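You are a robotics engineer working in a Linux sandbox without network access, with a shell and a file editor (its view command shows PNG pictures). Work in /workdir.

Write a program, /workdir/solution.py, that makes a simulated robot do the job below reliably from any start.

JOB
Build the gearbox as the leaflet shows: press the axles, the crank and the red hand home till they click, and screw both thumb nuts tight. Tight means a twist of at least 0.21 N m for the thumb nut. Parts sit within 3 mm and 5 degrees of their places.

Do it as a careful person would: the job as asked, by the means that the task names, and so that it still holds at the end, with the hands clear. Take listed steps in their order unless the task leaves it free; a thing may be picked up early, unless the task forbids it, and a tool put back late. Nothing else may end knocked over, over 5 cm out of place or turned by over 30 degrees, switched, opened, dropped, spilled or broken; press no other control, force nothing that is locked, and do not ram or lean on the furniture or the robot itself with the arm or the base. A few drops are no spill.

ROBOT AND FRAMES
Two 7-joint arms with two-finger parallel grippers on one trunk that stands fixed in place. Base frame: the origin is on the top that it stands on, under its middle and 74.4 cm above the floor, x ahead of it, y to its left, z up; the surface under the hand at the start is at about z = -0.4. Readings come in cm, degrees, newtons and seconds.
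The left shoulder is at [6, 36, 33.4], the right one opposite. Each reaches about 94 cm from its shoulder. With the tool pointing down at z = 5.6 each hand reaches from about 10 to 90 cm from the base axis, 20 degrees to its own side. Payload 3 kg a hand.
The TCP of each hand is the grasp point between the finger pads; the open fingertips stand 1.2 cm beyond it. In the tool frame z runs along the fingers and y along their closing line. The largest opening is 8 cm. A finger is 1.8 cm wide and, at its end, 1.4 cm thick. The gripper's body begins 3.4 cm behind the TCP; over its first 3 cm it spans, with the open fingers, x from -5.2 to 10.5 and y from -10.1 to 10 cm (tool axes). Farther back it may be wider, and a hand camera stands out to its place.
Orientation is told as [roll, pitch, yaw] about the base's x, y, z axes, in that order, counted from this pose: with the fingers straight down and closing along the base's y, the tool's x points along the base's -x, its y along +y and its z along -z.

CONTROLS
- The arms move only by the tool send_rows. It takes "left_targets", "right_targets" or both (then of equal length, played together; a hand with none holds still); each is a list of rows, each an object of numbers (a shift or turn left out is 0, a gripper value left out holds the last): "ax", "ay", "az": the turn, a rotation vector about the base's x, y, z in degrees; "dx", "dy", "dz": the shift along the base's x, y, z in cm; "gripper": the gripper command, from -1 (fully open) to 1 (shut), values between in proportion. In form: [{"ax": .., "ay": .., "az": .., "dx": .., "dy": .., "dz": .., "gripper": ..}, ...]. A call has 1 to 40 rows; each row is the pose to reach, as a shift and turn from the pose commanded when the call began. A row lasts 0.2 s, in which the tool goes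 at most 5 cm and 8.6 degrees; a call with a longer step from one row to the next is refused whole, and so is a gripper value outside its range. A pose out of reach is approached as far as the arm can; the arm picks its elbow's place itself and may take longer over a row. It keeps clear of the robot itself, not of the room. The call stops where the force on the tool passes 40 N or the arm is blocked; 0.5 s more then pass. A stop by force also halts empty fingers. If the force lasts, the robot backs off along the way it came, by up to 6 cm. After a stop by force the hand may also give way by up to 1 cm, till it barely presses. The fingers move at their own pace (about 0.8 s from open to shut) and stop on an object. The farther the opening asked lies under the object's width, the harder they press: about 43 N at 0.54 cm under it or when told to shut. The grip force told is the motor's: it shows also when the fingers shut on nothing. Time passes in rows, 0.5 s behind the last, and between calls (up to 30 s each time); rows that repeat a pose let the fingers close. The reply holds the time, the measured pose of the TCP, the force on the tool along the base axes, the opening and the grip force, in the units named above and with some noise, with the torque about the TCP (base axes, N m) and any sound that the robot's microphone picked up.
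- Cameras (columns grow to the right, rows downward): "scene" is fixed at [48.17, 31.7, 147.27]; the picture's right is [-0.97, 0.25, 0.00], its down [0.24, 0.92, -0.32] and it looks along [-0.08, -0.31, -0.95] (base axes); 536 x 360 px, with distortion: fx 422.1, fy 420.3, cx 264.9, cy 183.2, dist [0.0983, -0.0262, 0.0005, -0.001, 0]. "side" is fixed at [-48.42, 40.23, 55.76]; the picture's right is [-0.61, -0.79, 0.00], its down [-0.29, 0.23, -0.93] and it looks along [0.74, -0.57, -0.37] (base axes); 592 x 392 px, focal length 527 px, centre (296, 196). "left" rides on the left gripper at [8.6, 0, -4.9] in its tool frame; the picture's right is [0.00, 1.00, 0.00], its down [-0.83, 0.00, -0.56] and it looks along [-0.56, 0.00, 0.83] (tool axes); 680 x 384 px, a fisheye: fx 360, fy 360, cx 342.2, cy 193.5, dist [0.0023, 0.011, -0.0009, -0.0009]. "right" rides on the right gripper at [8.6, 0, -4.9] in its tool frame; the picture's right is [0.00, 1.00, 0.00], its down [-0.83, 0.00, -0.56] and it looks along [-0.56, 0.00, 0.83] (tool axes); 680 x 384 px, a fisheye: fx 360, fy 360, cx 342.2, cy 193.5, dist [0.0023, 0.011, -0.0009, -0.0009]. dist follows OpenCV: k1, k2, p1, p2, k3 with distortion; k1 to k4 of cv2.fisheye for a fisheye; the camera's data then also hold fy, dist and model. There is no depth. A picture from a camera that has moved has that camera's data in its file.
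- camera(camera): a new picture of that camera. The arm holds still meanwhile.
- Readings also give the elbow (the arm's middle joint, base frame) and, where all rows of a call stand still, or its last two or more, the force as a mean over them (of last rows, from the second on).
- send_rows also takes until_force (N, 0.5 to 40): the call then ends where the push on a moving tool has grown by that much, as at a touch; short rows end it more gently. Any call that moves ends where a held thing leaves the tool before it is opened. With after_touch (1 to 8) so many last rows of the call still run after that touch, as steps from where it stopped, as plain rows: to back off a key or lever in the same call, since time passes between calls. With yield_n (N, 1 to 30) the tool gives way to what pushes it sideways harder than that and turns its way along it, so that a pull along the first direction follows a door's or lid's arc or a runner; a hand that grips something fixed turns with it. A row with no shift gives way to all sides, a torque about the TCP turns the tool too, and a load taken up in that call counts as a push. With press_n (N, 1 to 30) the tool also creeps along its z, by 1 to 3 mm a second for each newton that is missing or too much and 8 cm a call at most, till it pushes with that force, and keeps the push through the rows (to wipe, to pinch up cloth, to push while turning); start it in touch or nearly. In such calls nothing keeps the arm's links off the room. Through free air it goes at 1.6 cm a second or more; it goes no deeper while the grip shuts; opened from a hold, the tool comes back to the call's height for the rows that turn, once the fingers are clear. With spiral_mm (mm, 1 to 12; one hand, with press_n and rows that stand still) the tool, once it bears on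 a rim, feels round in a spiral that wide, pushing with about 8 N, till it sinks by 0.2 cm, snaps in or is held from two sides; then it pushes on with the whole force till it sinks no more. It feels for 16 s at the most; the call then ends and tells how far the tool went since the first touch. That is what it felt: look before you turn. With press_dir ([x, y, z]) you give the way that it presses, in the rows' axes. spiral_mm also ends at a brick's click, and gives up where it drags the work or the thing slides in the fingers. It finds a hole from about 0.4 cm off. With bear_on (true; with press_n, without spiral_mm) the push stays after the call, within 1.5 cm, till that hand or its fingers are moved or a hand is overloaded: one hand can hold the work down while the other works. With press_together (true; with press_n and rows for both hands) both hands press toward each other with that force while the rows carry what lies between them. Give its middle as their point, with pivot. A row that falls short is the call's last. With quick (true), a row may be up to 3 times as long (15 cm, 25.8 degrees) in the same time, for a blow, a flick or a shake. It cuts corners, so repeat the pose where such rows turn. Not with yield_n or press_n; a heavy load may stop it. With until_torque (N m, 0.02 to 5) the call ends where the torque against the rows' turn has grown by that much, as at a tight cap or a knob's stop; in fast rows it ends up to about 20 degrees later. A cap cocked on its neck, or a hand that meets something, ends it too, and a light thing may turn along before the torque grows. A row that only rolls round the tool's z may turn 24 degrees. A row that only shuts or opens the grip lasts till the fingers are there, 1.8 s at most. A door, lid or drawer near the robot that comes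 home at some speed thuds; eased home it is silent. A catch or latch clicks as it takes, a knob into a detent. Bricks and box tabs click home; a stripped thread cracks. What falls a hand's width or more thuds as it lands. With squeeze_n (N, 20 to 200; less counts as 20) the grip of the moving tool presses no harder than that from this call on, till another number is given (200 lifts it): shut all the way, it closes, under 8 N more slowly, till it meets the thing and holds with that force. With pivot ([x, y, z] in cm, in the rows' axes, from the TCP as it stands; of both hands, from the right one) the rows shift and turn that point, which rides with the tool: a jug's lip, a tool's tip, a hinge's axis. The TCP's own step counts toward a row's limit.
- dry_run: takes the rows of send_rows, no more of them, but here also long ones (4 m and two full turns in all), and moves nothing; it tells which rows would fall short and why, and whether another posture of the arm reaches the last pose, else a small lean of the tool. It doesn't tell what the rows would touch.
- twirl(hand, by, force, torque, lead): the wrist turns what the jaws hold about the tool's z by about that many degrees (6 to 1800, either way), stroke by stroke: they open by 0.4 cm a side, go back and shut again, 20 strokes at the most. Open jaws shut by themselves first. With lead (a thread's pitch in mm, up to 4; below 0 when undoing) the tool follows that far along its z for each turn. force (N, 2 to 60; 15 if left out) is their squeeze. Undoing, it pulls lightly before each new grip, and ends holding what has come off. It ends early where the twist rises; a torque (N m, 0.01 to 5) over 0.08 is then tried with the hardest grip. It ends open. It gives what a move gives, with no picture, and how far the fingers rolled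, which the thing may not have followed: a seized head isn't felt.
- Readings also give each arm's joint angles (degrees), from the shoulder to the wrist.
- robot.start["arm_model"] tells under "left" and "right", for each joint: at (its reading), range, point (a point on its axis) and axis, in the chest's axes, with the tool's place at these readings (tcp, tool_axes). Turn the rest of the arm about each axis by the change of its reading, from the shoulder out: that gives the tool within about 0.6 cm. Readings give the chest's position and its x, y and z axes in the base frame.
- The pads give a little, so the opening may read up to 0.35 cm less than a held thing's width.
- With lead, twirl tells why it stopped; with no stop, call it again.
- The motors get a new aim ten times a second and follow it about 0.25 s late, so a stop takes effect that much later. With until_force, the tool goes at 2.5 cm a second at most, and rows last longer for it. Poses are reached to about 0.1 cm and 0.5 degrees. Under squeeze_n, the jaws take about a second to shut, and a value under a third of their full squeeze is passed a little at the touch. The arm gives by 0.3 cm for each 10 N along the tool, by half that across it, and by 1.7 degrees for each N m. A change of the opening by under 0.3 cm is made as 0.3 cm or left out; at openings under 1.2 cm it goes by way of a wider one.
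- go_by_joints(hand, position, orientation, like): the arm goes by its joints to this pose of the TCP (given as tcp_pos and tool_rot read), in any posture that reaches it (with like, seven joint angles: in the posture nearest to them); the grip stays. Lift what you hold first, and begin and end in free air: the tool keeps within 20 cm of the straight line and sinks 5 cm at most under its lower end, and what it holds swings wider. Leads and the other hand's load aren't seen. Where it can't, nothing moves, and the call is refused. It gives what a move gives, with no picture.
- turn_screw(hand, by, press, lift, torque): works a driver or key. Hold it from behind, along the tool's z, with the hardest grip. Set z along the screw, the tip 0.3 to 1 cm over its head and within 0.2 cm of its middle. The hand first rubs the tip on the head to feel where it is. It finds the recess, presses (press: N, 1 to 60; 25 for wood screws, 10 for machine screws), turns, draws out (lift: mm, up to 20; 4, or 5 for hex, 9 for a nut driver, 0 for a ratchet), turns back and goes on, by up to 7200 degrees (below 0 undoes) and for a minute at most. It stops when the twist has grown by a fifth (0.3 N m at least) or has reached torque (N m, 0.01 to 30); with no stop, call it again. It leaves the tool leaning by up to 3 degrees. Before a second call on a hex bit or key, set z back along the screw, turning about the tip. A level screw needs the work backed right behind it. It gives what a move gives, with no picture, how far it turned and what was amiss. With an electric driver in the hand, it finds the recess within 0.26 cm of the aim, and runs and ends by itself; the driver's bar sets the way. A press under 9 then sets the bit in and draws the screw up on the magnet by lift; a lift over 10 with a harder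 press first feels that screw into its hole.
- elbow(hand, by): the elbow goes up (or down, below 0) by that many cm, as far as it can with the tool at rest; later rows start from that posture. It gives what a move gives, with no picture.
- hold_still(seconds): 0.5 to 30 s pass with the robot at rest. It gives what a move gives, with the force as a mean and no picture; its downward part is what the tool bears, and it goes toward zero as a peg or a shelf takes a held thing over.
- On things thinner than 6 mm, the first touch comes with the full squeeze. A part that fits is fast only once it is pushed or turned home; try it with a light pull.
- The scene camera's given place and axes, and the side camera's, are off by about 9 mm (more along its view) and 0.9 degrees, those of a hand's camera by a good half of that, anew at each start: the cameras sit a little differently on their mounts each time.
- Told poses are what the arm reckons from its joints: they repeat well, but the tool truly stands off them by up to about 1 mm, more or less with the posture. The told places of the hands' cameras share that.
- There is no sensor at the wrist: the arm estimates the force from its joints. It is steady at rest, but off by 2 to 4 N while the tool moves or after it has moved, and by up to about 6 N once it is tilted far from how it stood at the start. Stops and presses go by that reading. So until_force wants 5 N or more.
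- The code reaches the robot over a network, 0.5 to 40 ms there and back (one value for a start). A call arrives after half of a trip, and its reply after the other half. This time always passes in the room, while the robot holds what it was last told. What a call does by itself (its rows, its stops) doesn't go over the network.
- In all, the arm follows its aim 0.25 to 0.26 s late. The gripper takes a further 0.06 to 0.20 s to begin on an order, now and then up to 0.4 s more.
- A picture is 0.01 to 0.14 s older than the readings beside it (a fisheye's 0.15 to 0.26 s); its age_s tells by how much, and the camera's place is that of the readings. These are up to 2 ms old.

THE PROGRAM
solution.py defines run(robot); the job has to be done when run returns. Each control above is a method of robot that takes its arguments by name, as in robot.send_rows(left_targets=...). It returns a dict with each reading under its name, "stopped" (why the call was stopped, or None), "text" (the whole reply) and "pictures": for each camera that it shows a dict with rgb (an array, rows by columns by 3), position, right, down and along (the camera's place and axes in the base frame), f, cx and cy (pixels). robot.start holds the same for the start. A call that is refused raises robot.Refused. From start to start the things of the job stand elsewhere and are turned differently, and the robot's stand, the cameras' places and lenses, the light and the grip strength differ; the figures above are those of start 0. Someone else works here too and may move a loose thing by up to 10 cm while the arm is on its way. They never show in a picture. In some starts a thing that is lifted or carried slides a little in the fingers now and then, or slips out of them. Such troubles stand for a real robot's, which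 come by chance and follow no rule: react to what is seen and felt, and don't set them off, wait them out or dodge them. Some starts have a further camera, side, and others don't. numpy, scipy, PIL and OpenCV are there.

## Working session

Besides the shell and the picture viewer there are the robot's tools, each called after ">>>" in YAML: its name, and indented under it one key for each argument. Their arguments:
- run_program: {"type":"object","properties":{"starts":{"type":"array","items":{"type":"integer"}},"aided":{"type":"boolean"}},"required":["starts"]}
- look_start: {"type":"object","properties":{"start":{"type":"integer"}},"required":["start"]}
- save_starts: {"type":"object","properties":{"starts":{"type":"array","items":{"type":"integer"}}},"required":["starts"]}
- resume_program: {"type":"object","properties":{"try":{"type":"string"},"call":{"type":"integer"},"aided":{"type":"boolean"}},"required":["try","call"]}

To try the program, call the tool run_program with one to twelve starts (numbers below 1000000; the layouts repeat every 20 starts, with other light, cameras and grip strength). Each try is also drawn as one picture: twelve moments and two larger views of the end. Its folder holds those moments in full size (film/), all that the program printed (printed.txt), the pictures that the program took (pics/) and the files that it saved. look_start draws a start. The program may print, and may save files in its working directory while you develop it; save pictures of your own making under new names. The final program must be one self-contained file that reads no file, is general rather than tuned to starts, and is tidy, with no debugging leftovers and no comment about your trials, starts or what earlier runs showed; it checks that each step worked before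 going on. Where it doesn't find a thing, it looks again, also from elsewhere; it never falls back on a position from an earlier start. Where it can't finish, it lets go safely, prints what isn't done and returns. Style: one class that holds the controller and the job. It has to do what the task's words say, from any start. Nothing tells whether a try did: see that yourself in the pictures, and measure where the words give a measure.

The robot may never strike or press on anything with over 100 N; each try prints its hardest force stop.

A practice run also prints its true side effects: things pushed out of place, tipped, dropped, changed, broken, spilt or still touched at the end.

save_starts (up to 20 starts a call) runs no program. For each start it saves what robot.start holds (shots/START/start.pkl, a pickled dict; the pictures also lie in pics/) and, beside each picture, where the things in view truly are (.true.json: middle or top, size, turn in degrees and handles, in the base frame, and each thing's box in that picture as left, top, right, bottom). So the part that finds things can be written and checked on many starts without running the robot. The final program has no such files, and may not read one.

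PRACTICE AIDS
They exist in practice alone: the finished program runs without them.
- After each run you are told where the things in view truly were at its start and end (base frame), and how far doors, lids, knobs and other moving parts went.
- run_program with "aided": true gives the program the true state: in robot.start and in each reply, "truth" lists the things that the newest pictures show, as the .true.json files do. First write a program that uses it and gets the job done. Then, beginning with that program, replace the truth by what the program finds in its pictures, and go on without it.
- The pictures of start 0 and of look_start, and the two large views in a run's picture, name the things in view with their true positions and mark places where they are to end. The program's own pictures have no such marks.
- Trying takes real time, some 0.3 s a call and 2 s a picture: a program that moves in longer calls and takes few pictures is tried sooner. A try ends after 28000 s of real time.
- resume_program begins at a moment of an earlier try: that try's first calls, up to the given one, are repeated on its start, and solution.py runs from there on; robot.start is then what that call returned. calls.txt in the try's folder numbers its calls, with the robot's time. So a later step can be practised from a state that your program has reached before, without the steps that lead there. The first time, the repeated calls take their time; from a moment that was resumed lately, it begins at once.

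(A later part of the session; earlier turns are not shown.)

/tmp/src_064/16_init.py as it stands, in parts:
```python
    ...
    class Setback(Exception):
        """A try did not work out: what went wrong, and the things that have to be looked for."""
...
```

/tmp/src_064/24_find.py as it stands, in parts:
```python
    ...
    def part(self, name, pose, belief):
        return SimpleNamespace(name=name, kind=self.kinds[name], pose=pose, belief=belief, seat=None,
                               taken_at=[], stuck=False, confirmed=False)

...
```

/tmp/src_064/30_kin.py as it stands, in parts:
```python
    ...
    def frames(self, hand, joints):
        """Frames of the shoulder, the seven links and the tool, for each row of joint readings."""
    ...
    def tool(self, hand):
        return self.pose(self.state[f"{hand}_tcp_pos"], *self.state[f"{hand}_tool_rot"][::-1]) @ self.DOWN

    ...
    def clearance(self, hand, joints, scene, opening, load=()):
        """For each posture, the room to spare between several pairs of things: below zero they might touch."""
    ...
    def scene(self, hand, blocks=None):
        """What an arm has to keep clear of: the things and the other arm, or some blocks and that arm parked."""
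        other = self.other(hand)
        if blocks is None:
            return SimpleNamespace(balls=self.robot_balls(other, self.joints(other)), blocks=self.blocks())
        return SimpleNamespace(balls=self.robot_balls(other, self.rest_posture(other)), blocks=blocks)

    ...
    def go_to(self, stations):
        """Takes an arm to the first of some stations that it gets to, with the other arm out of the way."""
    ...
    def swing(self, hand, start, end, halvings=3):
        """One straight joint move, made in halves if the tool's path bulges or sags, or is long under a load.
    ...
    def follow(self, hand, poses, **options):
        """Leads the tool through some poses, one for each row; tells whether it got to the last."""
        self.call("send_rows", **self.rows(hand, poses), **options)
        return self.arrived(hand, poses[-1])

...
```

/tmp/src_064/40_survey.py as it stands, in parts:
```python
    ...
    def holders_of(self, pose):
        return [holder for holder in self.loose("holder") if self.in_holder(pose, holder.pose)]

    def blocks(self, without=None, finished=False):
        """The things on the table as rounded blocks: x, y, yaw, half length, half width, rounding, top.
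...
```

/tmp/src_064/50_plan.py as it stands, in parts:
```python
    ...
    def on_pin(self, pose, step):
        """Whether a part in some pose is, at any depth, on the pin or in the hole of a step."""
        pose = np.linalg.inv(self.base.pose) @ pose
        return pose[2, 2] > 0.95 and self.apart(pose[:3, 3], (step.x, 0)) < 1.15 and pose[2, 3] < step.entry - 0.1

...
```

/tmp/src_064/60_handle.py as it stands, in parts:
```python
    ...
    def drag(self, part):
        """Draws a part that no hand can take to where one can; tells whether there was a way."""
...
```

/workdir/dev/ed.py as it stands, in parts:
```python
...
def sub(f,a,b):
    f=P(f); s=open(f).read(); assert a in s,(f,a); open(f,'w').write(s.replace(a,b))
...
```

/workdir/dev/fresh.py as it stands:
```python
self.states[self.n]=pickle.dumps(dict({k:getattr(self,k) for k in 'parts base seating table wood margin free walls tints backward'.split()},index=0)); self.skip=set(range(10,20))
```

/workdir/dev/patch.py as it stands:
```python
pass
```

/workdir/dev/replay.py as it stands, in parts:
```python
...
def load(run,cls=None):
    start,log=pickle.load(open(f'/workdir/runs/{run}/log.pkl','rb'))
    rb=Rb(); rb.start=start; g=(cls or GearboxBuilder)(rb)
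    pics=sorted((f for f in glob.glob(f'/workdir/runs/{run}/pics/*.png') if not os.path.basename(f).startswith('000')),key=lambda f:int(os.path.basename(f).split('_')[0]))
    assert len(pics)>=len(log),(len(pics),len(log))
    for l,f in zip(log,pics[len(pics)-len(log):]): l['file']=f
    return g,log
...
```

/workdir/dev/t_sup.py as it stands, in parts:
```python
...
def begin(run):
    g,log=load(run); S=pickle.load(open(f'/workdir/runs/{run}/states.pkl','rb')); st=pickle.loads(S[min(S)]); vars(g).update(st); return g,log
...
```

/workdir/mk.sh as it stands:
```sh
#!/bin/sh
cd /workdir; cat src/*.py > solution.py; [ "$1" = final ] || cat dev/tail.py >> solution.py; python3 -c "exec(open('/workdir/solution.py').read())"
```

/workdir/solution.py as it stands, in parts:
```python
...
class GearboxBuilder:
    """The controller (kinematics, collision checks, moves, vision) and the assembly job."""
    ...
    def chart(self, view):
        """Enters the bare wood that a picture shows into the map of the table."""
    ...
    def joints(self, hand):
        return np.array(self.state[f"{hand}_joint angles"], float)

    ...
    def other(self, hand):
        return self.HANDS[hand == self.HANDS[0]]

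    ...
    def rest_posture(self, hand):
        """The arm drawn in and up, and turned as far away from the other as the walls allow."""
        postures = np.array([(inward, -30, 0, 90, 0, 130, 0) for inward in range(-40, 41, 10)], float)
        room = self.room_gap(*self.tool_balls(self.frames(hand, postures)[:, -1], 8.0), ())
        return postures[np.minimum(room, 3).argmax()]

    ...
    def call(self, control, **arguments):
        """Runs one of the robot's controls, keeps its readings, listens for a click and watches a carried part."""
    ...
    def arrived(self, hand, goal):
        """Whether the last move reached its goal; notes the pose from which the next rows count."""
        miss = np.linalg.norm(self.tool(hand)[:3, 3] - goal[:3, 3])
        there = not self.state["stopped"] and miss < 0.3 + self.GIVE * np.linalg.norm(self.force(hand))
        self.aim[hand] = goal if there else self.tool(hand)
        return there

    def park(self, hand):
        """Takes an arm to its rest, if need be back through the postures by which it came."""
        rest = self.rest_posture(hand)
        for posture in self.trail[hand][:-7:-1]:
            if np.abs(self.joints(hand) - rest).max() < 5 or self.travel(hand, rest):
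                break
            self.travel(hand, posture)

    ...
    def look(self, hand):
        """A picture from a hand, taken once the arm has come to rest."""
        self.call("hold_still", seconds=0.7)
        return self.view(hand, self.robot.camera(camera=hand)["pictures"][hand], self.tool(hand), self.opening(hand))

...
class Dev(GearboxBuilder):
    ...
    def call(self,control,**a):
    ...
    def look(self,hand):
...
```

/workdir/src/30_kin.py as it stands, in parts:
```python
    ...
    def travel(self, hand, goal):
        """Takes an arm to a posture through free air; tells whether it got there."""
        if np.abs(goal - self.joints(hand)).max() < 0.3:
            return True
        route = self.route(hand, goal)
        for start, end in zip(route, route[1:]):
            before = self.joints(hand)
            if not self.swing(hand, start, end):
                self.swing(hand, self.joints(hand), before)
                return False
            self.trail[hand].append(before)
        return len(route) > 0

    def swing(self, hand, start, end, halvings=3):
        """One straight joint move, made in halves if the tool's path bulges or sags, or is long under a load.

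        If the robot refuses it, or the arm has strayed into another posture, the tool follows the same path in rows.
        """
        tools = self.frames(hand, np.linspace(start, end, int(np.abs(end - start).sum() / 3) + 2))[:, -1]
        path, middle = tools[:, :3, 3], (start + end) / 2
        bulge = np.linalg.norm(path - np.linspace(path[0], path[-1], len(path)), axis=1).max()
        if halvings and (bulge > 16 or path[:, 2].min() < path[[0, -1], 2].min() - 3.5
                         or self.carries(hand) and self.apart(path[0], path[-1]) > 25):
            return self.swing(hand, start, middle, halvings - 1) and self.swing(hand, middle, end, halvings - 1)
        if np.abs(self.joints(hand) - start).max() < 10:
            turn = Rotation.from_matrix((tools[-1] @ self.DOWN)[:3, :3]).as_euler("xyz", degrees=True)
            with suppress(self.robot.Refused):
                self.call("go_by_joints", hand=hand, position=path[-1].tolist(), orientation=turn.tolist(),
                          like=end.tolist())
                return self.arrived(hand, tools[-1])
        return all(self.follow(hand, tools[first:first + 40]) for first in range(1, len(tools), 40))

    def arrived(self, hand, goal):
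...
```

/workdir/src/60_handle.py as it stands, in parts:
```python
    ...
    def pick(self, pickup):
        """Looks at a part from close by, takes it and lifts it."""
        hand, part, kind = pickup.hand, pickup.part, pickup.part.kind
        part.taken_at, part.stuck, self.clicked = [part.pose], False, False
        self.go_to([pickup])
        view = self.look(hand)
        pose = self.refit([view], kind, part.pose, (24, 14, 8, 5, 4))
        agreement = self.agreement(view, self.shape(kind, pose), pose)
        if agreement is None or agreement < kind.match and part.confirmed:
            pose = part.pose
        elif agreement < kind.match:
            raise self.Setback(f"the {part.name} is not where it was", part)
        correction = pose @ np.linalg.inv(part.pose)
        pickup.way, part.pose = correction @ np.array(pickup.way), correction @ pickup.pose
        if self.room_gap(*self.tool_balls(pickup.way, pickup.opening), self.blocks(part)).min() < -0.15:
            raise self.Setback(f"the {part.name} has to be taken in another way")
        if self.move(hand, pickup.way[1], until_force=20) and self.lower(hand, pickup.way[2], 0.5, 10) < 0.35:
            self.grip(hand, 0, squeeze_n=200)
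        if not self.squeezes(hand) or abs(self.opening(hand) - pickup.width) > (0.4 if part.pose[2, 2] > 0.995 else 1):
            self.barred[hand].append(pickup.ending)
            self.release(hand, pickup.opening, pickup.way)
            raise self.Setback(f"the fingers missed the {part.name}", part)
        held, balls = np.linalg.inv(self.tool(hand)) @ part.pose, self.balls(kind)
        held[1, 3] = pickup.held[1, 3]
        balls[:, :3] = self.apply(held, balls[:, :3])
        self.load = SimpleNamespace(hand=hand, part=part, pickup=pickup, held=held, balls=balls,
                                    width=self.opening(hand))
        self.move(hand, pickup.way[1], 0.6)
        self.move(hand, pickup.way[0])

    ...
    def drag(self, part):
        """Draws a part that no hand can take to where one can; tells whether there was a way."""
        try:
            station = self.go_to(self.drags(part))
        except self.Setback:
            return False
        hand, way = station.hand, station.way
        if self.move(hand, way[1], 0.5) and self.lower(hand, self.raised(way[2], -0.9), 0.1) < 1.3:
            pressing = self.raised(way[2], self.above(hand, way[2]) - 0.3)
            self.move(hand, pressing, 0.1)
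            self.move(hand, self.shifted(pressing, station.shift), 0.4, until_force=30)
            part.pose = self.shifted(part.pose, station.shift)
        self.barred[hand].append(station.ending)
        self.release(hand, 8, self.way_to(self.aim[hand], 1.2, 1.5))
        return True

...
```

```bash
cd /workdir && cat > dev/t_stray.py <<'E'
from t_sup import *
import re
g,_=begin('066_start156'); sc={h:g.scene(h,g.blocks()) for h in g.HANDS}; seen=set(); tot=0
for f in sorted(glob.glob('/workdir/runs/0[4-6]*/printed.txt')+glob.glob('/workdir/runs/039*/printed.txt')):
    run=f.split('/')[-2]
    try: start,log=pickle.load(open(f'/workdir/runs/{run}/log.pkl','rb'))
    except Exception: continue
    LL={l['n']:l for l in log}; L=open(f).read().split('\n')
    for i,l in enumerate(L):
        m=re.match(r'  pick (.*?) (left|right) \[(.*?)\] tilt (\S+).*\[(.*?)\]$',l)
        if not m: continue
        tot+=1
        J=np.array(m[5].split(),float); h=m[2]; ref=0; act=None; res=''
        for k in L[i+1:]:
            ref+='REFUSED' in k
            mm=re.match(r'    #(\d+) look',k)
            if mm and act is None and int(mm[1]) in LL: act=LL[int(mm[1])]['joints'][h]
            if k.startswith(('  picked','Setback')): res=k.strip()[:28]; break
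        cl=g.clearance(h,J,sc[h],4)[0]; d=None if act is None else np.abs(act-J).max()
        key=(h,*(J[:6]/8).round(),res[:12],ref>0)
        if (cl[-1]<3.5 or (d or 0)>8 or 'the arm' in res) and key not in seen:
            seen.add(key); w=g.frames(h,J)[0,5,:3,3]
            print(run[:3],run[9:],h[0],J.astype(int),'w',w.round(1),cl[3:].round(1),'ref',ref,'stray',d and round(d),res)
print(tot)
E
cd dev && OMP_NUM_THREADS=1 python3 t_stray.py
```

```text
039 10 r [ 52  29  28 136  -6   3 -33] w [13.2  4.4 24.4] [35.2 17.4  4.3  4.7  7.7  0.7] ref 0 stray 2 Setback: the nut slipped.
039 10 l [ 33  -1  52 168  -1  45  -2] w [ 8.2 11.8 29.4] [ 6.   6.4 30.5 18.6  3.3  2.2] ref 0 stray 2 picked: op 2.9 held [-0.83 -
039 18 l [ 132   42   -4   93   -2   65 -192] w [-31.8 -10.9  30.1] [44.2 25.4 19.  19.3 17.8  2.3] ref 0 stray None Setback: the arm did not get
039 21 r [ 63  -2 -23 169   1  54   1] w [ 24.2 -20.6  29.6] [ 3.9  8.9 36.8 31.  13.5 17.4] ref 0 stray 10 picked: op 1.7 held [-1.85  
039 21 l [ -21   -4    0  169    0   14 -170] w [28.4 44.6 30.5] [18.3  8.8 67.1 44.7 48.  27.9] ref 0 stray 9 picked: op 1.9 held [-0.05  
039 21 l [  73   60    0   63    0   57 -123] w [ 25.9 -29.2  28. ] [50.5 27.7  6.7  1.6 32.8  6.5] ref 1 stray 35 picked: op 4.9 held [0.05 0.
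039 21 r [ 81  30   3 130  -1   1  -3] w [10.6  7.6 23.4] [37.  19.   0.8  1.3  7.4  0.6] ref 0 stray 3 Setback: the fingers missed 
039 23 r [ 80  20   0 133   0  26 -17] w [13.5  6.7 29.8] [32.8 18.4  6.5  0.8  7.6  3.1] ref 0 stray 1 picked: op 1.73 held [-0.03 
039 23 l [ -7   3   0 172  35  -5 -17] w [27.3 38.6 27. ] [11.5  5.  63.8 44.  41.5 29.5] ref 0 stray 10 picked: op 5.04 held [-1.41 
039 25 l [  84   13    0  144    0   24 -133] w [10.  -1.5 30.2] [29.2 15.9  6.8  5.2  3.2  4.6] ref 1 stray 24 picked: op 1.76 held [-0.01 
039 35 r [160   5 -39 166 -12  50  -8] w [ -6.8 -14.2  28. ] [ 4.2  8.9 31.2 30.6  2.2  2.9] ref 0 stray None Setback: the arm did not get
039 35 r [  4   6  76 170  22  46  13] w [  9.5 -13.3  28. ] [ 5.8  3.6 29.4 22.1  2.1  2. ] ref 0 stray 2 picked: op 1.67 held [-0.92 
039 35 r [ 41  -2 -53 167  -9  46  -2] w [ 30.5 -41.1  29.9] [ 7.   6.9 58.1 44.9 34.7 29.1] ref 0 stray 12 picked: op 1.72 held [-0.98 
039 35 l [-84   1  37 163   1  57   2] w [24.7 56.  30.3] [ 7.6 10.7 69.9 47.9 45.4 29.3] ref 0 stray 9 picked: op 1.9 held [-2.28  
039 35 l [  83    9    0  151    0   21 -102] w [10.2  2.3 30. ] [23.2 14.1  9.2  9.   1.7  4.9] ref 1 stray 22 picked: op 1.73 held [0.01 0
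039 35 l [ 72  46   0  88   0  46 -90] w [ 25.1 -22.8  28.7] [46.9 25.9  6.4  2.3 24.4  8.7] ref 1 stray 23 picked: op 4.86 held [-0.03 
039 35 l [ 94  -5  -5 172  -8  33  -4] w [ 6.4 13.9 30. ] [ 6.5  8.2 28.2 20.6  1.8  0.8] ref 0 stray 1 picked: op 2.92 held [-0.51 
039 41 l [-162   45   82  172  -41   36   84] w [14.2 56.  27.5] [ 6.7  2.3 69.6 54.3 45.  30.8] ref 1 stray 99 Setback: the fingers missed 
039 41 l [-111   49   93  170  -54   74 -144] w [29.1 40.2 31.2] [ 6.3  3.3 50.3 54.4 27.2 34.1] ref 1 stray 21 Setback: the fingers missed 
041 12 l [-78  40  88 172 -60  53  46] w [26.7 28.7 28.8] [ 3.5  2.2 38.3 39.  15.5 21.7] ref 1 stray None Setback: the arm did not get
041 12 l [-78  40  88 172 -60  53  46] w [26.7 28.7 28.8] [ 3.5  2.2 38.3 39.  15.5 21.7] ref 1 stray 104 picked: op 1.71 held [-0.42 
041 18 l [57 44 19 93  3 56 53] w [ 24.9 -21.2  29.7] [46.1 25.2  1.7  2.6 21.7 13.7] ref 1 stray 25 picked: op 1.68 held [-0.42 
041 18 r [159  24 -78 161 -27  33 -43] w [11.7 -8.3 29.1] [13.6  6.5 20.8 15.5  5.7  2.9] ref 0 stray 3 picked: op 1.65 held [0.56 0
041 2 l [  74    2    0  149    0   30 -162] w [15.7  2.2 35.1] [29.3 14.7  9.9 10.8  8.1 11.3] ref 0 stray 18 picked: op 0.78 held [0.06 0
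041 21 r [  61   -2  -20  169    1   54 -179] w [ 23.9 -20.3  29.6] [ 6.8  8.9 36.4 30.8 13.2 17.1] ref 0 stray 18 picked: op 1.7 held [1.91 0.
041 21 l [ -26   27   89  170  -45   65 -161] w [14.5 14.5 28.9] [ 4.   3.3 35.  22.4  7.   5.8] ref 1 stray 54 Setback: the fingers missed 
041 41 l [ 11   2 -59 146  -2  65  -5] w [30.6 63.2 37.1] [14.6 15.3 79.5 47.4 57.3 29.1] ref 0 stray 12 picked: op 0.74 held [-3.25 
041 41 l [-42   5  -2 143   0  73  -1] w [33.6 62.6 35.9] [19.6 16.1 77.5 48.9 55.8 30.6] ref 0 stray 8 picked: op 0.72 held [-4.   
041 41 l [-38  33  59 163 -24  -8 -57] w [28.6 23.9 23.4] [16.6  8.5 37.7 39.2 18.  24.8] ref 0 stray 14 picked: op 1.71 held [0.97 0
041 41 r [ 36  33  41 137 -14  -7 -33] w [15.2  3.5 24.4] [33.9 16.7  4.   5.3  9.4  2. ] ref 0 stray 1 picked: op 1.93 held [ 1.94 
041 41 l [-20  16   4 154  -1 -10  -3] w [36.3 44.6 25.1] [25.  13.4 69.8 50.  52.  33. ] ref 0 stray 15 picked: op 2.92 held [0.55 0
041 5 r [ 41  29  39 135  -7  10 -51] w [13.9  5.3 26.8] [33.6 17.6  3.7  3.5  7.   2.3] ref 0 stray 2 picked: op 1.73 held [0.94 0
041 6 l [ 85  19   3 141   0   0  -2] w [ 7.4 -2.9 27.3] [32.4 16.6  4.1  5.1  2.9  1.8] ref 1 stray 32 picked: op 1.93 held [1.21 0
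042 12 r [  77   31   -1  127    0    2 -179] w [17.   8.1 23.7] [43.7 19.7  1.9  2.8 16.2  6. ] ref 0 stray 47 picked: op 1.69 held [-0.41 
042 12 l [ 68   2 -26 163  -1  66  -1] w [26.3 17.8 29.8] [ 6.  10.2 36.  33.6 13.8 18.7] ref 0 stray 8 picked: op 2.09 held [-3.87 
042 13 l [ 72  33   0 104   0  43 -81] w [ 23.4 -17.6  32.9] [43.9 23.8  6.3  1.5 19.7 10.5] ref 1 stray 30 picked: op 2.11 held [0.02 0
042 13 l [  3 -12  22 168   7  55  -3] w [28.4 25.7 33.9] [ 7.4  8.7 41.7 38.6 21.3 21.9] ref 0 stray 31 picked: op 2.11 held [-2.71 
042 15 l [ 79  49 -10  87   2  36  36] w [ 25.6 -22.7  26.5] [50.4 25.9  6.5  2.4 26.7  6. ] ref 1 stray 21 picked: op 1.68 held [-1.75 
042 15 r [ 61  22  20 137  -3   3 -18] w [12.7  4.6 27.6] [34.9 17.3  3.9  3.6  7.6  0.8] ref 0 stray 2 picked: op 1.74 held [1.62 0
042 15 l [  2  18  64 151   8  45  37] w [19.8  4.9 30.7] [18.8 13.7 15.9 15.9  2.5  8.2] ref 0 stray 40 picked: op 1.74 held [-1.78 
042 15 l [ 58  13  15 160   5  62   5] w [13.9  9.1 25.4] [ 5.5 11.4 30.1 20.2  1.5  2.5] ref 0 stray 1 picked: op 2.87 held [-1.15 
042 16 r [-20  23  72 167 -13   7 -83] w [ 19.3 -15.6  26.7] [13.3  4.  24.7 25.9  5.9 10. ] ref 0 stray 60 picked: op 1.68 held [0.39 0
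042 16 r [102  -1 -23 168  -9  44  -3] w [ 10.6 -12.1  29.5] [ 6.5  8.5 30.5 18.7  4.2  3.1] ref 0 stray 8 picked: op 1.71 held [-0.72 
042 16 l [ 59  25  30 138  -5   4 -31] w [ 6.9 -4.4 26.5] [34.5 17.6  2.9  4.   4.6  1.7] ref 1 stray 20 picked: op 1.95 held [1.29 0
042 18 r [-68   2  12 160   0  50   1] w [ 22.3 -60.1  30.7] [10.9 11.8 74.8 48.4 50.1 29.6] ref 0 stray 21 picked: op 1.71 held [-1.03 
042 18 l [ 73  55   0  69   0  56 -96] w [ 25.6 -28.1  30.1] [48.8 27.4  6.3  0.8 29.4  7.1] ref 1 stray 68 picked: op 1.75 held [-0.04 
042 21 r [102  25 -21 133   2  18  54] w [12.3  6.6 27.2] [35.2 18.5  1.3  0.8  7.1  1.5] ref 0 stray 1 picked: op 0.66 held [-5.9  
042 21 r [ -68    2   35  165    1   46 -178] w [ 27.9 -50.1  29.3] [11.3  8.8 67.6 48.4 43.8 29.6] ref 0 stray 17 picked: op 1.66 held [ 0.7  
042 21 r [  50   -2   -9  169    0   54 -179] w [ 24.  -20.3  29.7] [ 6.9  8.8 36.6 30.8 13.4 17.1] ref 0 stray 18 picked: op 1.7 held [ 1.86 -
042 21 l [ -31   72   80  165  -69  102 -141] w [17.7 13.  28. ] [ 4.5  6.1 34.9 22.1  7.1  6.3] ref 1 stray 59 Setback: the fingers missed 
042 21 l [ 149  -72 -100  166  -69  102 -141] w [17.2 13.4 28. ] [ 3.9  5.6 35.1 22.5  7.1  6. ] ref 1 stray 66 Setback: the fingers missed 
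042 7 l [ 15   3   0 166   0  11 -73] w [30.5 29.5 28.4] [15.1  9.8 50.9 40.  30.6 27.5] ref 0 stray 12 picked: op 3.15 held [-6.02 
043 100 r [-106    2   22  167    1   52    1] w [  8.7 -60.6  28.6] [ 4.8  8.9 72.4 48.4 45.9 29.5] ref 0 stray 12 picked: op 1.7 held [-0.91  
043 100 r [-47  -3  30 170  18  45   4] w [ 28.2 -42.9  29.6] [ 5.6  7.9 59.8 43.8 36.  27.8] ref 0 stray 8 picked: op 1.7 held [-0.72  
043 102 r [-87  -1  22 158   0  43  -1] w [ 18.8 -63.4  33. ] [14.8 12.1 79.7 47.3 55.2 28.5] ref 0 stray 13 picked: op 1.92 held [-1.24 
043 103 l [ -22    1  -12  149   -1   71 -181] w [35.2 55.7 35.7] [17.9 14.7 71.4 47.7 50.3 29.2] ref 0 stray 20 picked: op 0.78 held [4.05 0
043 103 r [ 36   1 -33 158   0  41  -2] w [ 36.2 -34.4  32. ] [14.6 12.3 54.1 41.7 35.9 28.8] ref 0 stray 8 picked: op 1.71 held [-0.96 
043 103 l [ 65   1   0 166   0  13  38] w [16.8 12.9 29.3] [16.6  9.8 20.8 21.8  6.   9.9] ref 0 stray 12 picked: op 2.07 held [0.02 0
043 104 l [   4    2  -25  145   -1   53 -183] w [40.7 49.3 37.1] [26.3 15.7 71.  46.1 53.  29.1] ref 0 stray 21 picked: op 0.8 held [2.06 0.
043 104 r [ 42   2 -22 166  -1  52  -2] w [ 29.9 -27.3  28.9] [ 5.7  9.8 44.9 38.4 21.8 24.2] ref 0 stray 8 picked: op 1.68 held [-0.93 
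043 104 l [ -2  15  -2 140   0  45  -1] w [45.8 38.8 30.5] [24.  16.8 63.7 45.4 46.9 31.4] ref 1 stray 19 picked: op 2.94 held [-0.53 
043 105 r [ 44  29  37 136  -7   8 -47] w [12.8  4.8 26.1] [33.7 17.3  3.8  3.8  6.7  1.1] ref 0 stray 1 picked: op 1.73 held [0.91 0
043 110 l [ -5   2   0 162   0  16   9] w [33.8 38.4 30. ] [16.7 11.1 60.4 43.5 41.  29.3] ref 0 stray 10 Setback: the blue gear slipp
043 110 r [ -2  -1   0 166   0  15  46] w [ 31.6 -36.9  30.2] [17.6  9.8 56.5 42.6 36.5 28.7] ref 0 stray 12 picked: op 1.76 held [0.02 0
043 110 r [ 36  32  44 135  -4  22 -88] w [13.9  5.2 26.4] [31.3 17.7  2.3  3.4  1.8  2.8] ref 0 stray 1 picked: op 2.92 held [0.53 0
043 110 l [  84   18    0  140    0   22 -136] w [10.2 -3.4 28.4] [31.6 16.8  4.9  3.4  4.4  4.8] ref 1 stray 29 Setback: the nut slipped.
043 110 l [  84   18    0  140    0   22 -136] w [10.2 -3.4 28.4] [31.6 16.8  4.9  3.4  4.4  4.8] ref 1 stray 52 picked: op 2.94 held [-0.01 
043 111 l [  65   59   12   65    5   71 -132] w [ 27.  -28.5  28.7] [48.9 27.4  3.4  2.4 28.3  9.5] ref 1 stray 45 picked: op 1.68 held [0.47 0
043 111 l [ 51  -3   0 155   0  28  88] w [26.1 11.2 35.3] [21.6 13.1 23.5 26.1 16.6 22.2] ref 0 stray 10 picked: op 0.78 held [-0.03 
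043 112 l [-36 -12  -3 162   0  50   2] w [27.6 53.5 36.9] [13.5 11.1 71.2 44.3 49.2 25.2] ref 0 stray 22 picked: op 0.8 held [-1.99  
043 112 r [  36   24   46  136    2   35 -116] w [12.9  5.4 30.7] [29.5 17.9  3.1  2.   2.3  2.8] ref 0 stray 2 picked: op 1.75 held [1.09 0
046 31 l [ -32   58   82  170  -61   74 -128] w [16.1 15.4 28.1] [ 5.5  3.4 32.3 23.   4.6  5.9] ref 0 stray 179 Setback: the fingers missed 
046 31 r [ 34  27  48 135   0  30  78] w [13.1  5.8 30. ] [30.  18.   1.3  1.9  2.2  3.1] ref 0 stray None Setback: the arm did not get
046 31 r [-146  -27 -132  135    0   30   78] w [13.1  5.8 30. ] [30.  18.   1.3  1.9  2.2  3.1] ref 0 stray None Setback: the arm did not get
046 31 r [ 85  18   0 133  35  36  53] w [ 9.8  7.3 31.3] [31.3 20.2  1.2  1.8  2.4  4.8] ref 0 stray None Setback: the arm did not get
046 31 r [ 14  45  64 133 -36  36 103] w [17.4  5.7 28.5] [28.7 16.4  1.5  2.4  2.3  5.2] ref 0 stray None Setback: the arm did not get
047 107 r [ 51   3   3 166  10  52   3] w [ 20.9 -15.5  28.4] [ 5.4 10.5 31.8 26.   7.3 11.8] ref 0 stray 8 picked: op 1.7 held [-0.91  
048 107 l [-47   3   2 172 -56  -7  22] w [21.2 51.2 27. ] [10.4  9.1 66.  48.4 44.3 30. ] ref 0 stray 8 picked: op 2.12 held [-4.96 
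048 31 r [ 81  25   9 135  28   0 -39] w [ 6.1  5.8 25.5] [34.8 19.5  2.6  3.8  5.2  0.2] ref 0 stray 1 Setback: the short collar sl
048 31 l [149  33 -31 119  -9  55 -42] w [-19.5  -6.9  28.9] [30.7 21.7  9.  13.6  2.   0.6] ref 0 stray None Setback: the arm did not get
048 31 l [-26 -39 141 113   5  62 -40] w [-20.2  -9.5  29.3] [33.4 22.1  7.3 12.4  4.8  1.7] ref 0 stray None Setback: the arm did not get
048 31 l [  63   57   62  105  -54   90 -169] w [-14.5 -16.   30.8] [35.8 25.8  6.7  5.5  6.7  0.6] ref 0 stray None Setback: the arm did not get
048 31 l [154  39 -39 113   5  62 -40] w [-20.2  -9.5  29.3] [33.4 22.1  7.3 12.4  4.8  1.7] ref 0 stray None Setback: the arm did not get
048 31 r [ 56 -21  89 170   8  20 -72] w [-11.9 -21.4  29.1] [ 7.4  3.3 32.1 37.4  2.8  7.8] ref 0 stray None Setback: the arm did not get
049 31 l [149  33 -31 119  -9  55 -42] w [-19.5  -6.9  28.9] [30.7 21.7  9.  13.6  2.   0.6] ref 0 stray 4 picked: op 1.73 held [-0.99 
049 31 r [  40   11   37  144    3   45 -156] w [14.8  0.9 33. ] [26.8 16.1 10.3  6.7  2.1  2.9] ref 0 stray 2 picked: op 1.94 held [ 1.27 
050 42 l [  88   53  -28   96   15    9 -154] w [ 30.1 -16.9  21.6] [49.9 24.2 14.5  8.1 34.8  3.7] ref 1 stray 83 picked: op 1.7 held [-0.95  
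050 42 l [  69   51    7   60   11   80 -128] w [ 26.3 -29.5  41. ] [47.4 27.5  2.   2.7 31.5  8.7] ref 1 stray 72 Setback: the fingers missed 
050 55 r [ 50  23  29 137  -5   6 -27] w [14.2  4.3 28. ] [35.  17.2  4.8  4.1  9.1  2.1] ref 0 stray 0 picked: op 1.75 held [1.71 0
050 55 r [  53    1    7  163   16   35 -167] w [ 19.7 -12.3  30.2] [16.4 11.8 24.7 22.5  5.3  9.8] ref 0 stray 9 picked: op 2.13 held [-4.7  
050 56 l [ 63  24  25 138  -5   2 -25] w [ 7.6 -4.3 26.4] [34.5 17.6  2.9  3.9  4.7  2.3] ref 1 stray 26 picked: op 1.93 held [1.27 0
050 58 r [-26   3 -28 160  -1  49  -3] w [ 23.  -59.5  30.4] [10.9 11.7 75.1 48.2 50.2 29.7] ref 0 stray 9 picked: op 1.72 held [-0.96 
050 58 l [ 73  55   0  68   0  56 -97] w [ 25.7 -28.4  30.8] [49.  27.5  6.5  0.7 30.   7.1] ref 1 stray 76 picked: op 1.72 held [-0.   
050 58 r [ 58  25  24 135  -5   4 -24] w [12.2  5.5 26.8] [36.  17.7  2.6  2.7  8.   0.8] ref 0 stray 1 picked: op 1.88 held [1.15 0
050 58 r [-60   3  28 160   0  37   4] w [ 30.7 -51.3  30.4] [13.3 11.1 70.7 48.7 47.2 30. ] ref 0 stray 10 picked: op 4.84 held [-0.44 
051 51 r [  87   40  -14  113   18   -2 -179] w [20.  13.7 22.7] [47.4 23.2  2.7  1.9 25.2  4.9] ref 0 stray 9 Setback: the fingers missed 
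051 51 l [-137   64   82  172  -68   53  -72] w [23.2 49.5 28.3] [ 6.2  2.3 61.3 63.2 38.1 39.3] ref 1 stray None Setback: the arm did not get
051 51 l [ -65    1   41  160   32   56 -164] w [32.6 47.8 31.3] [10.8  9.7 65.5 47.  42.7 29.3] ref 0 stray 11 Setback: the fingers missed 
053 114 l [  62   53   16   77    4   63 -129] w [ 25.3 -26.1  28.8] [48.2 26.7  1.9  1.3 25.6 11.1] ref 1 stray 42 picked: op 4.85 held [0.39 0
053 117 l [  85   13    0  143    0   24 -130] w [ 9.3 -2.1 30.6] [29.7 16.1  5.7  4.7  4.2  4.1] ref 1 stray 31 Setback: the fingers missed 
053 117 l [ 52  23  33 141  -6   3 -33] w [ 9.5 -2.8 27.1] [32.8 16.9  4.7  5.1  4.9  3.7] ref 1 stray 15 picked: op 1.93 held [1.26 0
053 119 r [ 80  -3 -43 165 -12  67  -2] w [ 26.9 -20.1  31. ] [ 5.7  9.  38.3 31.7 16.6 19.3] ref 0 stray 8 picked: op 2.09 held [-3.87 
053 119 r [ 53  20  26 138 -21  25  -1] w [14.1  4.  29.1] [29.6 16.1  8.4  3.   4.6  1.1] ref 0 stray 1 picked: op 3.16 held [3.   0
053 119 r [ 19   0   0 168   0  11   8] w [ 29.  -28.1  29.1] [13.4  9.2 44.7 38.8 28.8 24.3] ref 0 stray 16 picked: op 4.85 held [0.03 0
059 1071 r [-141  -34 -141  128   -6   18  -65] w [16.9  8.1 26.4] [36.1 19.1  3.   2.5  8.   6.8] ref 0 stray None Setback: the arm did not get
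059 1071 r [ 79  27   4 132  -1   1  -5] w [11.3  6.9 24.9] [36.7 18.6  1.4  1.9  7.4  0.6] ref 0 stray 1 picked: op 1.68 held [ 0.45 
059 1071 l [149  33 -32 119  -9  54 -43] w [-18.9  -7.3  29.1] [31.1 21.7  8.3 12.9  1.7  0.1] ref 1 stray 4 picked: op 1.73 held [-0.99 
059 1071 r [  81   -9    0  168    0   40 -180] w [  9.9 -11.6  33. ] [13.7  9.2 23.6 17.9  1.6  2.9] ref 0 stray 3 picked: op 1.73 held [1.21 0
059 1071 r [144  25 -21 128 -22  50 -36] w [-19.6   1.9  29.3] [26.4 18.3 14.1 22.4  1.9  1.9] ref 0 stray 4 picked: op 2.94 held [-0.83 
059 71 r [  88   14   -4  141   30   39 -145] w [10.1  3.2 30.8] [25.9 18.2  7.2  5.2  1.4  1.4] ref 0 stray 7 picked: op 1.74 held [0.99 0
059 71 l [ 97  -3 -39 171   1  43   4] w [17.9 16.8 29.3] [ 4.4  4.8 31.4 26.7  6.6 11. ] ref 0 stray 27 picked: op 1.68 held [-0.71 
059 71 l [ 69  23  23 136 -16   4  -7] w [ 4.9 -5.6 27.6] [35.  18.6  1.9  4.3  5.4  0.9] ref 0 stray 37 picked: op 2.09 held [1.64 0
059 71 r [149  29 -28 125  -3  43 -47] w [-19.4   3.7  28.6] [29.8 19.9 12.4 20.3  3.3  2.2] ref 0 stray 4 picked: op 2.93 held [-0.52 
061 131 l [ -27   48   85  170  -53   65 -131] w [14.5 14.6 28.7] [ 6.4  3.3 31.6 21.9  3.   5.1] ref 1 stray 21 Setback: the fingers missed 
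062 131 r [-144  -27 -135  133    1   33   72] w [14.2  6.6 30.1] [31.1 18.5  1.2  1.5  3.2  4.6] ref 0 stray None Setback: the arm did not get
062 131 r [ 30  27  50 138  -2  26  87] w [13.9  4.  29.3] [28.6 17.2  2.9  4.   1.4  2.8] ref 0 stray 1 picked: op 1.74 held [-0.92 
062 171 r [  15   31   62  142  -19   37 -111] w [15.4  1.6 29.6] [25.2 15.2  7.5  5.4  1.6  2.9] ref 0 stray 0 picked: op 1.73 held [0.97 0
062 171 r [ 58  28  21 136  -5   0 -23] w [13.9  4.2 24. ] [34.8 17.5  4.7  5.2  8.   1. ] ref 0 stray 4 picked: op 1.68 held [ 0.4  
063 1091 r [ 59  27  19 136  -5   0 -22] w [14.6  4.2 24.5] [35.1 17.5  5.1  5.4  8.7  1.7] ref 0 stray 1 picked: op 1.68 held [0.43 0
063 131 r [ 89  25   2 136  35   0 -38] w [ 5.3  5.2 24.9] [33.2 19.6  3.8  4.9  3.6  0.1] ref 0 stray 3 picked: op 1.71 held [0.44 0
063 51 r [ 79  24  12 136  33   1 -49] w [ 5.4  5.4 26. ] [34.1 19.5  3.2  4.4  4.7  0. ] ref 0 stray 2 picked: op 0.99 held [0.15 0
066 156 l [  88   18    0  138    0   24 -137] w [ 7.4 -4.7 29.2] [32.8 17.3  4.5  2.3  5.4  2.8] ref 1 stray 35 picked: op 1.74 held [0.   0
066 156 r [ 75   7   0 153   0  20  90] w [14.5 -4.2 30.5] [22.3 13.6 12.  11.9  2.9  1.7] ref 0 stray 3 picked: op 1.74 held [-0.05 
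066 156 l [  55   23   41  133  -28   32 -195] w [ 2.7 -7.3 31.5] [33.5 19.9  2.6  3.5  3.9  1.1] ref 1 stray None Setback: the arm did not get
066 156 l [ 64  20  32 134 -21  30  70] w [ 2.4 -6.8 31.5] [33.6 19.3  6.5  3.5  4.5  0.4] ref 1 stray 65 Setback: the fingers missed 
066 156 l [  64   21   32  133  -21   31 -110] w [ 2.4 -7.3 31.3] [33.8 19.5  2.4  3.1  4.6  0.8] ref 2 stray 62 Setback: the fingers missed 
066 156 l [-116  -21 -148  133  -21   31  -20] w [ 2.4 -7.3 31.3] [33.7 19.5  2.5  3.1  4.   0.8] ref 0 stray None Setback: the arm did not get
066 156 l [-116  -20 -148  134  -21   31  -20] w [ 2.4 -6.8 31.5] [33.2 19.3  3.   3.5  3.6  0.4] ref 0 stray None Setback: the arm did not get
1427
```

```bash
cd /workdir && cat src/*.py > solution.py && cat >> solution.py <<'E'

def run(robot):
    np.set_printoptions(suppress=True, linewidth=200, precision=1)
    g=GearboxBuilder(robot)
    for h in g.HANDS: g.chart(g.look(h))
    for h in g.HANDS: g.park(h); g.chart(g.look(h))
    g.margin[:]=99
    def go(h,J):
        T=g.frames(h,J)[0,-1]
        try:
            g.call('go_by_joints',hand=h,position=T[:3,3].tolist(),orientation=Rotation.from_matrix((T@g.DOWN)[:3,:3]).as_euler('xyz',degrees=True).tolist(),like=list(map(float,J)))
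            g.arrived(h,T); return str(round(np.abs(g.joints(h)-J).max()))
        except robot.Refused as e: return 'X'
    for h,others in (('left',(None,[0,-30,0,90,0,130,0],[-38,10,0,90,0,130,0])),('right',(None,))):
        o=g.other(h)
        for oj in others:
            if oj: print('other',oj,go(o,np.array(oj,float)))
            else: print('other',go(o,g.rest_posture(o)),g.joints(o))
            for J2,J4 in ((-10,150),(5,135),(20,110)):
                out=[]
                go(h,np.array([10,-20,0,130,0,70,0.]))
                for J1 in (30,45,55,62,68,74,80,86):
                    J=np.array([J1,J2,0,J4,0,180-J2-J4,-90.])
                    cl=g.clearance(h,J,g.scene(h),8)[0,3:].min()
                    if cl<0: break
                    out.append(f"{J1}:{go(h,J)}{g.frames(h,J)[0,-1,:3,3].round().astype(int)}c{cl:.0f}")
                print(h,J2,J4,*out)
            go(h,np.array([10,-20,0,130,0,70,0.]))
        go(h,g.rest_posture(h))
E
```

```text
(no output)
```

>>> run_program:
  starts: [156]
  aided: true

```text
start 156: the program ran to its end; ended at 166 s after 109 calls; force stops 7, the hardest at 123 N; side effects: none; picture: runs/067_start156/film.png
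truly, at the start (base frame, cm): gearbox base middle [24.7, 6.3, 5.3], turned -94.0 degrees; short brass collar middle [7.5, -13.3, 0.4], turned -27.0 degrees; short brass collar middle [11.3, 2.0, 0.4], turned -143.0 degrees; medium brass collar middle [9.7, -23.2, 0.9], turned -51.0 degrees; tall brass collar middle [16.6, 4.3, 1.5], turned -160.0 degrees; input pinion middle [41.0, -2.6, 3.3], turned 31.0 degrees; double gear middle [-0.9, -15.1, 2.0], turned 85.0 degrees; double gear middle [49.3, 48.4, 1.5], turned 19.0 degrees; output gear middle [49.4, -16.6, 2.5], turned -151.0 degrees; pillar sleeve middle [47.6, 18.6, 2.6], turned 143.0 degrees; pillar sleeve middle [10.0, 10.6, 2.6], turned -95.0 degrees; wooden bridge middle [34.0, 8.9, 0.4], turned -93.0 degrees; scale ring middle [36.8, -19.7, 0.3], turned 72.0 degrees; steel axle middle [19.9, 43.5, 4.2], turned -171.0 degrees; steel axle middle [20.6, 39.5, 4.2], turned -171.0 degrees; steel axle middle [21.2, 35.6, 4.2], turned -171.0 degrees
truly, at the end (base frame, cm): gearbox base middle [24.7, 6.3, 5.3], turned -94.0 degrees; short brass collar middle [7.5, -13.3, 0.4], turned -27.0 degrees; short brass collar middle [11.3, 2.0, 0.4], turned -143.0 degrees; medium brass collar middle [9.7, -23.2, 0.9], turned -51.0 degrees; tall brass collar middle [16.6, 4.3, 1.5], turned -160.0 degrees; input pinion middle [38.7, -1.8, 3.3], turned 75.0 degrees; double gear middle [-0.9, -15.1, 2.0], turned 85.0 degrees; double gear middle [49.3, 48.4, 1.5], turned 19.0 degrees; output gear middle [43.6, -30.0, 2.5], turned -97.0 degrees; pillar sleeve middle [41.9, 19.9, 2.6], turned -165.0 degrees; pillar sleeve middle [10.0, 10.6, 2.6], turned -95.0 degrees; wooden bridge middle [34.0, 8.9, 0.4], turned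 -93.0 degrees; scale ring middle [36.3, -19.6, 0.3], turned 68.0 degrees; steel axle middle [19.9, 43.5, 4.2], turned -171.0 degrees; steel axle middle [20.6, 39.5, 4.2], turned -171.0 degrees; steel axle middle [21.2, 35.6, 4.2], turned -171.0 degrees
other 2 [-38.2 -30.1  -1.   90.1  -0.4 129.9   0.8]
left -10 150 30:0[43 15 21]c14 45:2[36  6 21]c14 55:1[30  1 21]c14 62:4[26 -1 21]c14 68:2[22 -3 21]c13 74:5[18 -5 21]c9 80:2[13 -6 21]c6 86:6[ 9 -6 21]c5
left 5 135 30:5[50 11 19]c18 45:3[42  0 19]c18 55:8[35 -6 19]c18 62:2[30 -9 19]c14 68:6[ 25 -11  19]c10 74:9[ 20 -13  19]c4
left 20 110 30:4[60  5 21]c23 45:4[50 -8 21]c21 55:2[ 42 -15  21]c18 62:2[ 35 -19  21]c13 68:1[ 29 -22  21]c6
other [0, -30, 0, 90, 0, 130, 0] 0
left -10 150 30:2[43 15 21]c14 45:1[36  6 21]c14 55:1[30  1 21]c14 62:5[26 -1 21]c14 68:2[22 -3 21]c14 74:5[18 -5 21]c10 80:2[13 -6 21]c6 86:5[ 9 -6 21]c4
left 5 135 30:5[50 11 19]c18 45:4[42  0 19]c18 55:10[35 -6 19]c18 62:4[30 -9 19]c17 68:7[ 25 -11  19]c11 74:3[ 20 -13  19]c7 80:7[ 15 -14  19]c1
left 20 110 30:15[60  5 21]c23 45:6[50 -8 21]c21 55:2[ 42 -15  21]c18 62:1[ 35 -19  21]c16 68:0[ 29 -22  21]c10 74:2[ 23 -24  21]c4
other [-38, 10, 0, 90, 0, 130, 0] 1
left -10 150 30:1[43 15 21]c14 45:2[36  6 21]c14 55:0[30  1 21]c14 62:4[26 -1 21]c14 68:2[22 -3 21]c13 74:5[18 -5 21]c9 80:2[13 -6 21]c6 86:5[ 9 -6 21]c5
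left 5 135 30:5[50 11 19]c18 45:3[42  0 19]c18 55:9[35 -6 19]c18 62:4[30 -9 19]c14 68:7[ 25 -11  19]c10 74:10[ 20 -13  19]c4
left 20 110 30:7[60  5 21]c23 45:13[50 -8 21]c21 55:2[ 42 -15  21]c18 62:1[ 35 -19  21]c13 68:0[ 29 -22  21]c6
other 2 [-38.3 -29.9  -0.9  89.9  -0.3 130.2   0.8]
right -10 150 30:0[ 43 -15  21]c14 45:1[36 -6 21]c14 55:1[30 -1 21]c14 62:5[26  1 21]c12 68:2[22  3 21]c8 74:6[18  5 21]c5 80:3[13  6 21]c1
right 5 135 30:24[ 50 -11  19]c18 45:2[42  0 19]c18 55:8[35  6 19]c16 62:1[30  9 19]c13 68:5[25 11 19]c10 74:8[20 13 19]c4
right 20 110 30:14[60 -5 21]c23 45:12[50  8 21]c21 55:2[42 15 21]c13 62:2[35 19 21]c7 68:1[29 22 21]c3
```

View /workdir/runs/067_start156/film.png

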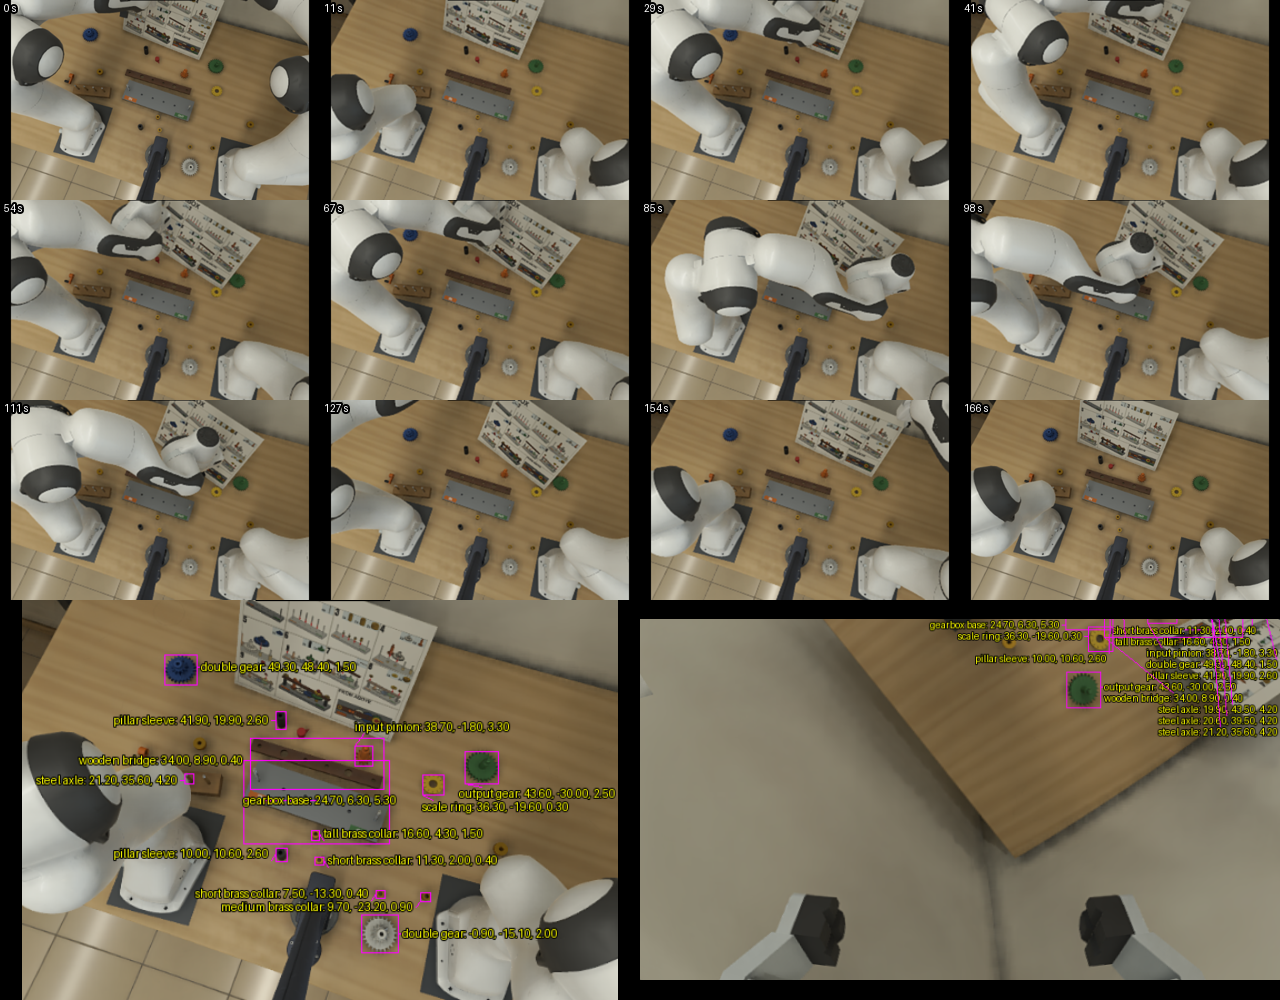

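```bash
cd /workdir && cp /tmp/solution_065.py solution.py; grep -n "def part" -A6 src/*.py; grep -n "taken_at\|\.confirmed\|\.stuck" src/*.py; cat dev/ed.py
```

```text
src/24_find.py:179:    def part(self, name, pose, belief):
src/24_find.py-180-        return SimpleNamespace(name=name, kind=self.kinds[name], pose=pose, belief=belief, seat=None,
src/24_find.py-181-                               taken_at=[], stuck=False, confirmed=False)
src/24_find.py-182-
src/24_find.py-183-    def claimed(self, place, kind, parts):
src/24_find.py-184-        """Whether one of some parts accounts for a kind's colour at a place."""
src/24_find.py-185-        return any(self.apart(place, self.middle(part)) < max(part.kind.width / 2, 1.4,
src/24_find.py:181:                               taken_at=[], stuck=False, confirmed=False)
src/40_survey.py:114:            if not self.base.confirmed and any(self.support(view, self.base.kind.shape, self.base.pose) < 0.3
src/40_survey.py:168:        part.confirmed = np.linalg.norm(self.middle(found) - self.middle(part)) < 0.3
src/60_handle.py:13:        part.taken_at, part.stuck, self.clicked = [part.pose], False, False
src/60_handle.py:18:        if agreement is None or agreement < kind.match and part.confirmed:
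src/60_handle.py:134:        elif not self.base.confirmed:
src/60_handle.py:251:        part.stuck = high > tolerance or high < -tolerance and pressed
src/60_handle.py:273:                self.locate(thing, thing.taken_at + on_pin)
src/60_handle.py:283:        if threaded and not threaded[0].stuck:
src/60_handle.py:286:        parts = threaded or [part for part in parts if part.taken_at] or parts
src/60_handle.py:317:            part.confirmed = False
def P(f): return f if '/' in f else f'/workdir/src/{f}.py'
def sub(f,a,b):
    f=P(f); s=open(f).read(); assert a in s,(f,a); open(f,'w').write(s.replace(a,b))
def between(f,a,b,new):
    f=P(f); s=open(f).read(); i=s.index(a); j=s.index(b,i) if b else len(s); open(f,'w').write(s[:i]+new+s[j:])
```

```bash
cd /workdir && python3 - <<'E'
import sys; sys.path.insert(0,'dev')
from ed import *
sub('30_kin','''        """Takes an arm to a posture through free air; tells whether it got there."""
''','''        """Takes an arm to a posture through free air; tells whether it got there.

        From a move that falls short, the tool goes back along the path that was checked.
        """
''')
sub('30_kin','''                self.swing(hand, self.joints(hand), before)
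                return False
''','''                line = np.linspace(start, end, 200)
                off = np.abs(self.frames(hand, line)[:, -1] - self.tool(hand)).sum((1, 2))
                self.swing(hand, line[off.argmin()], start)
                return False
''')
sub('30_kin','''        return all(self.follow(hand, tools[first:first + 40]) for first in range(1, len(tools), 40))
''','''        with suppress(self.robot.Refused):
            return all(self.follow(hand, tools[first:first + 40]) for first in range(1, len(tools), 40))
        return False
''')
sub('24_find','taken_at=[], stuck=False, confirmed=False)','taken_at=[], tries=0, stuck=False, confirmed=False)')
sub('60_handle','''        """Looks at a part from close by, takes it and lifts it."""
''','''        """Looks at a part from close by, takes it and lifts it; one that was often tried in vain is dragged instead."""
''')
sub('60_handle','''False, False
        self.go_to([pickup])
''','''False, False
        part.tries += 1
        if part.tries % 4 == 0 and self.drag(part):
            raise self.Setback(f"no hand got at the {part.name}", part)
        self.go_to([pickup])
''')
sub('60_handle','''        held[1, 3] = pickup.held[1, 3]
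''','''        held[1, 3], part.tries = pickup.held[1, 3], 0
''')
sub('60_handle','''tells whether there was a way."""
        try:
''','''tells whether there was a way."""
        if self.holders_of(part.pose) or any(self.on_pin(part.pose, step) for step in self.steps):
            return False
        try:
''')
E
awk 'length>120' src/*.py; grep -n " 597.8 \| 597.7 \| 597.9 " runs/066_start156/calls.txt; echo "066_start156 355" > dev/resume.txt; echo "self.skip|=set(range(10,20))
for p in self.parts: p.tries=0" > dev/patch.py; ./mk.sh
```

```text
355:355 597.8 s send_rows
```

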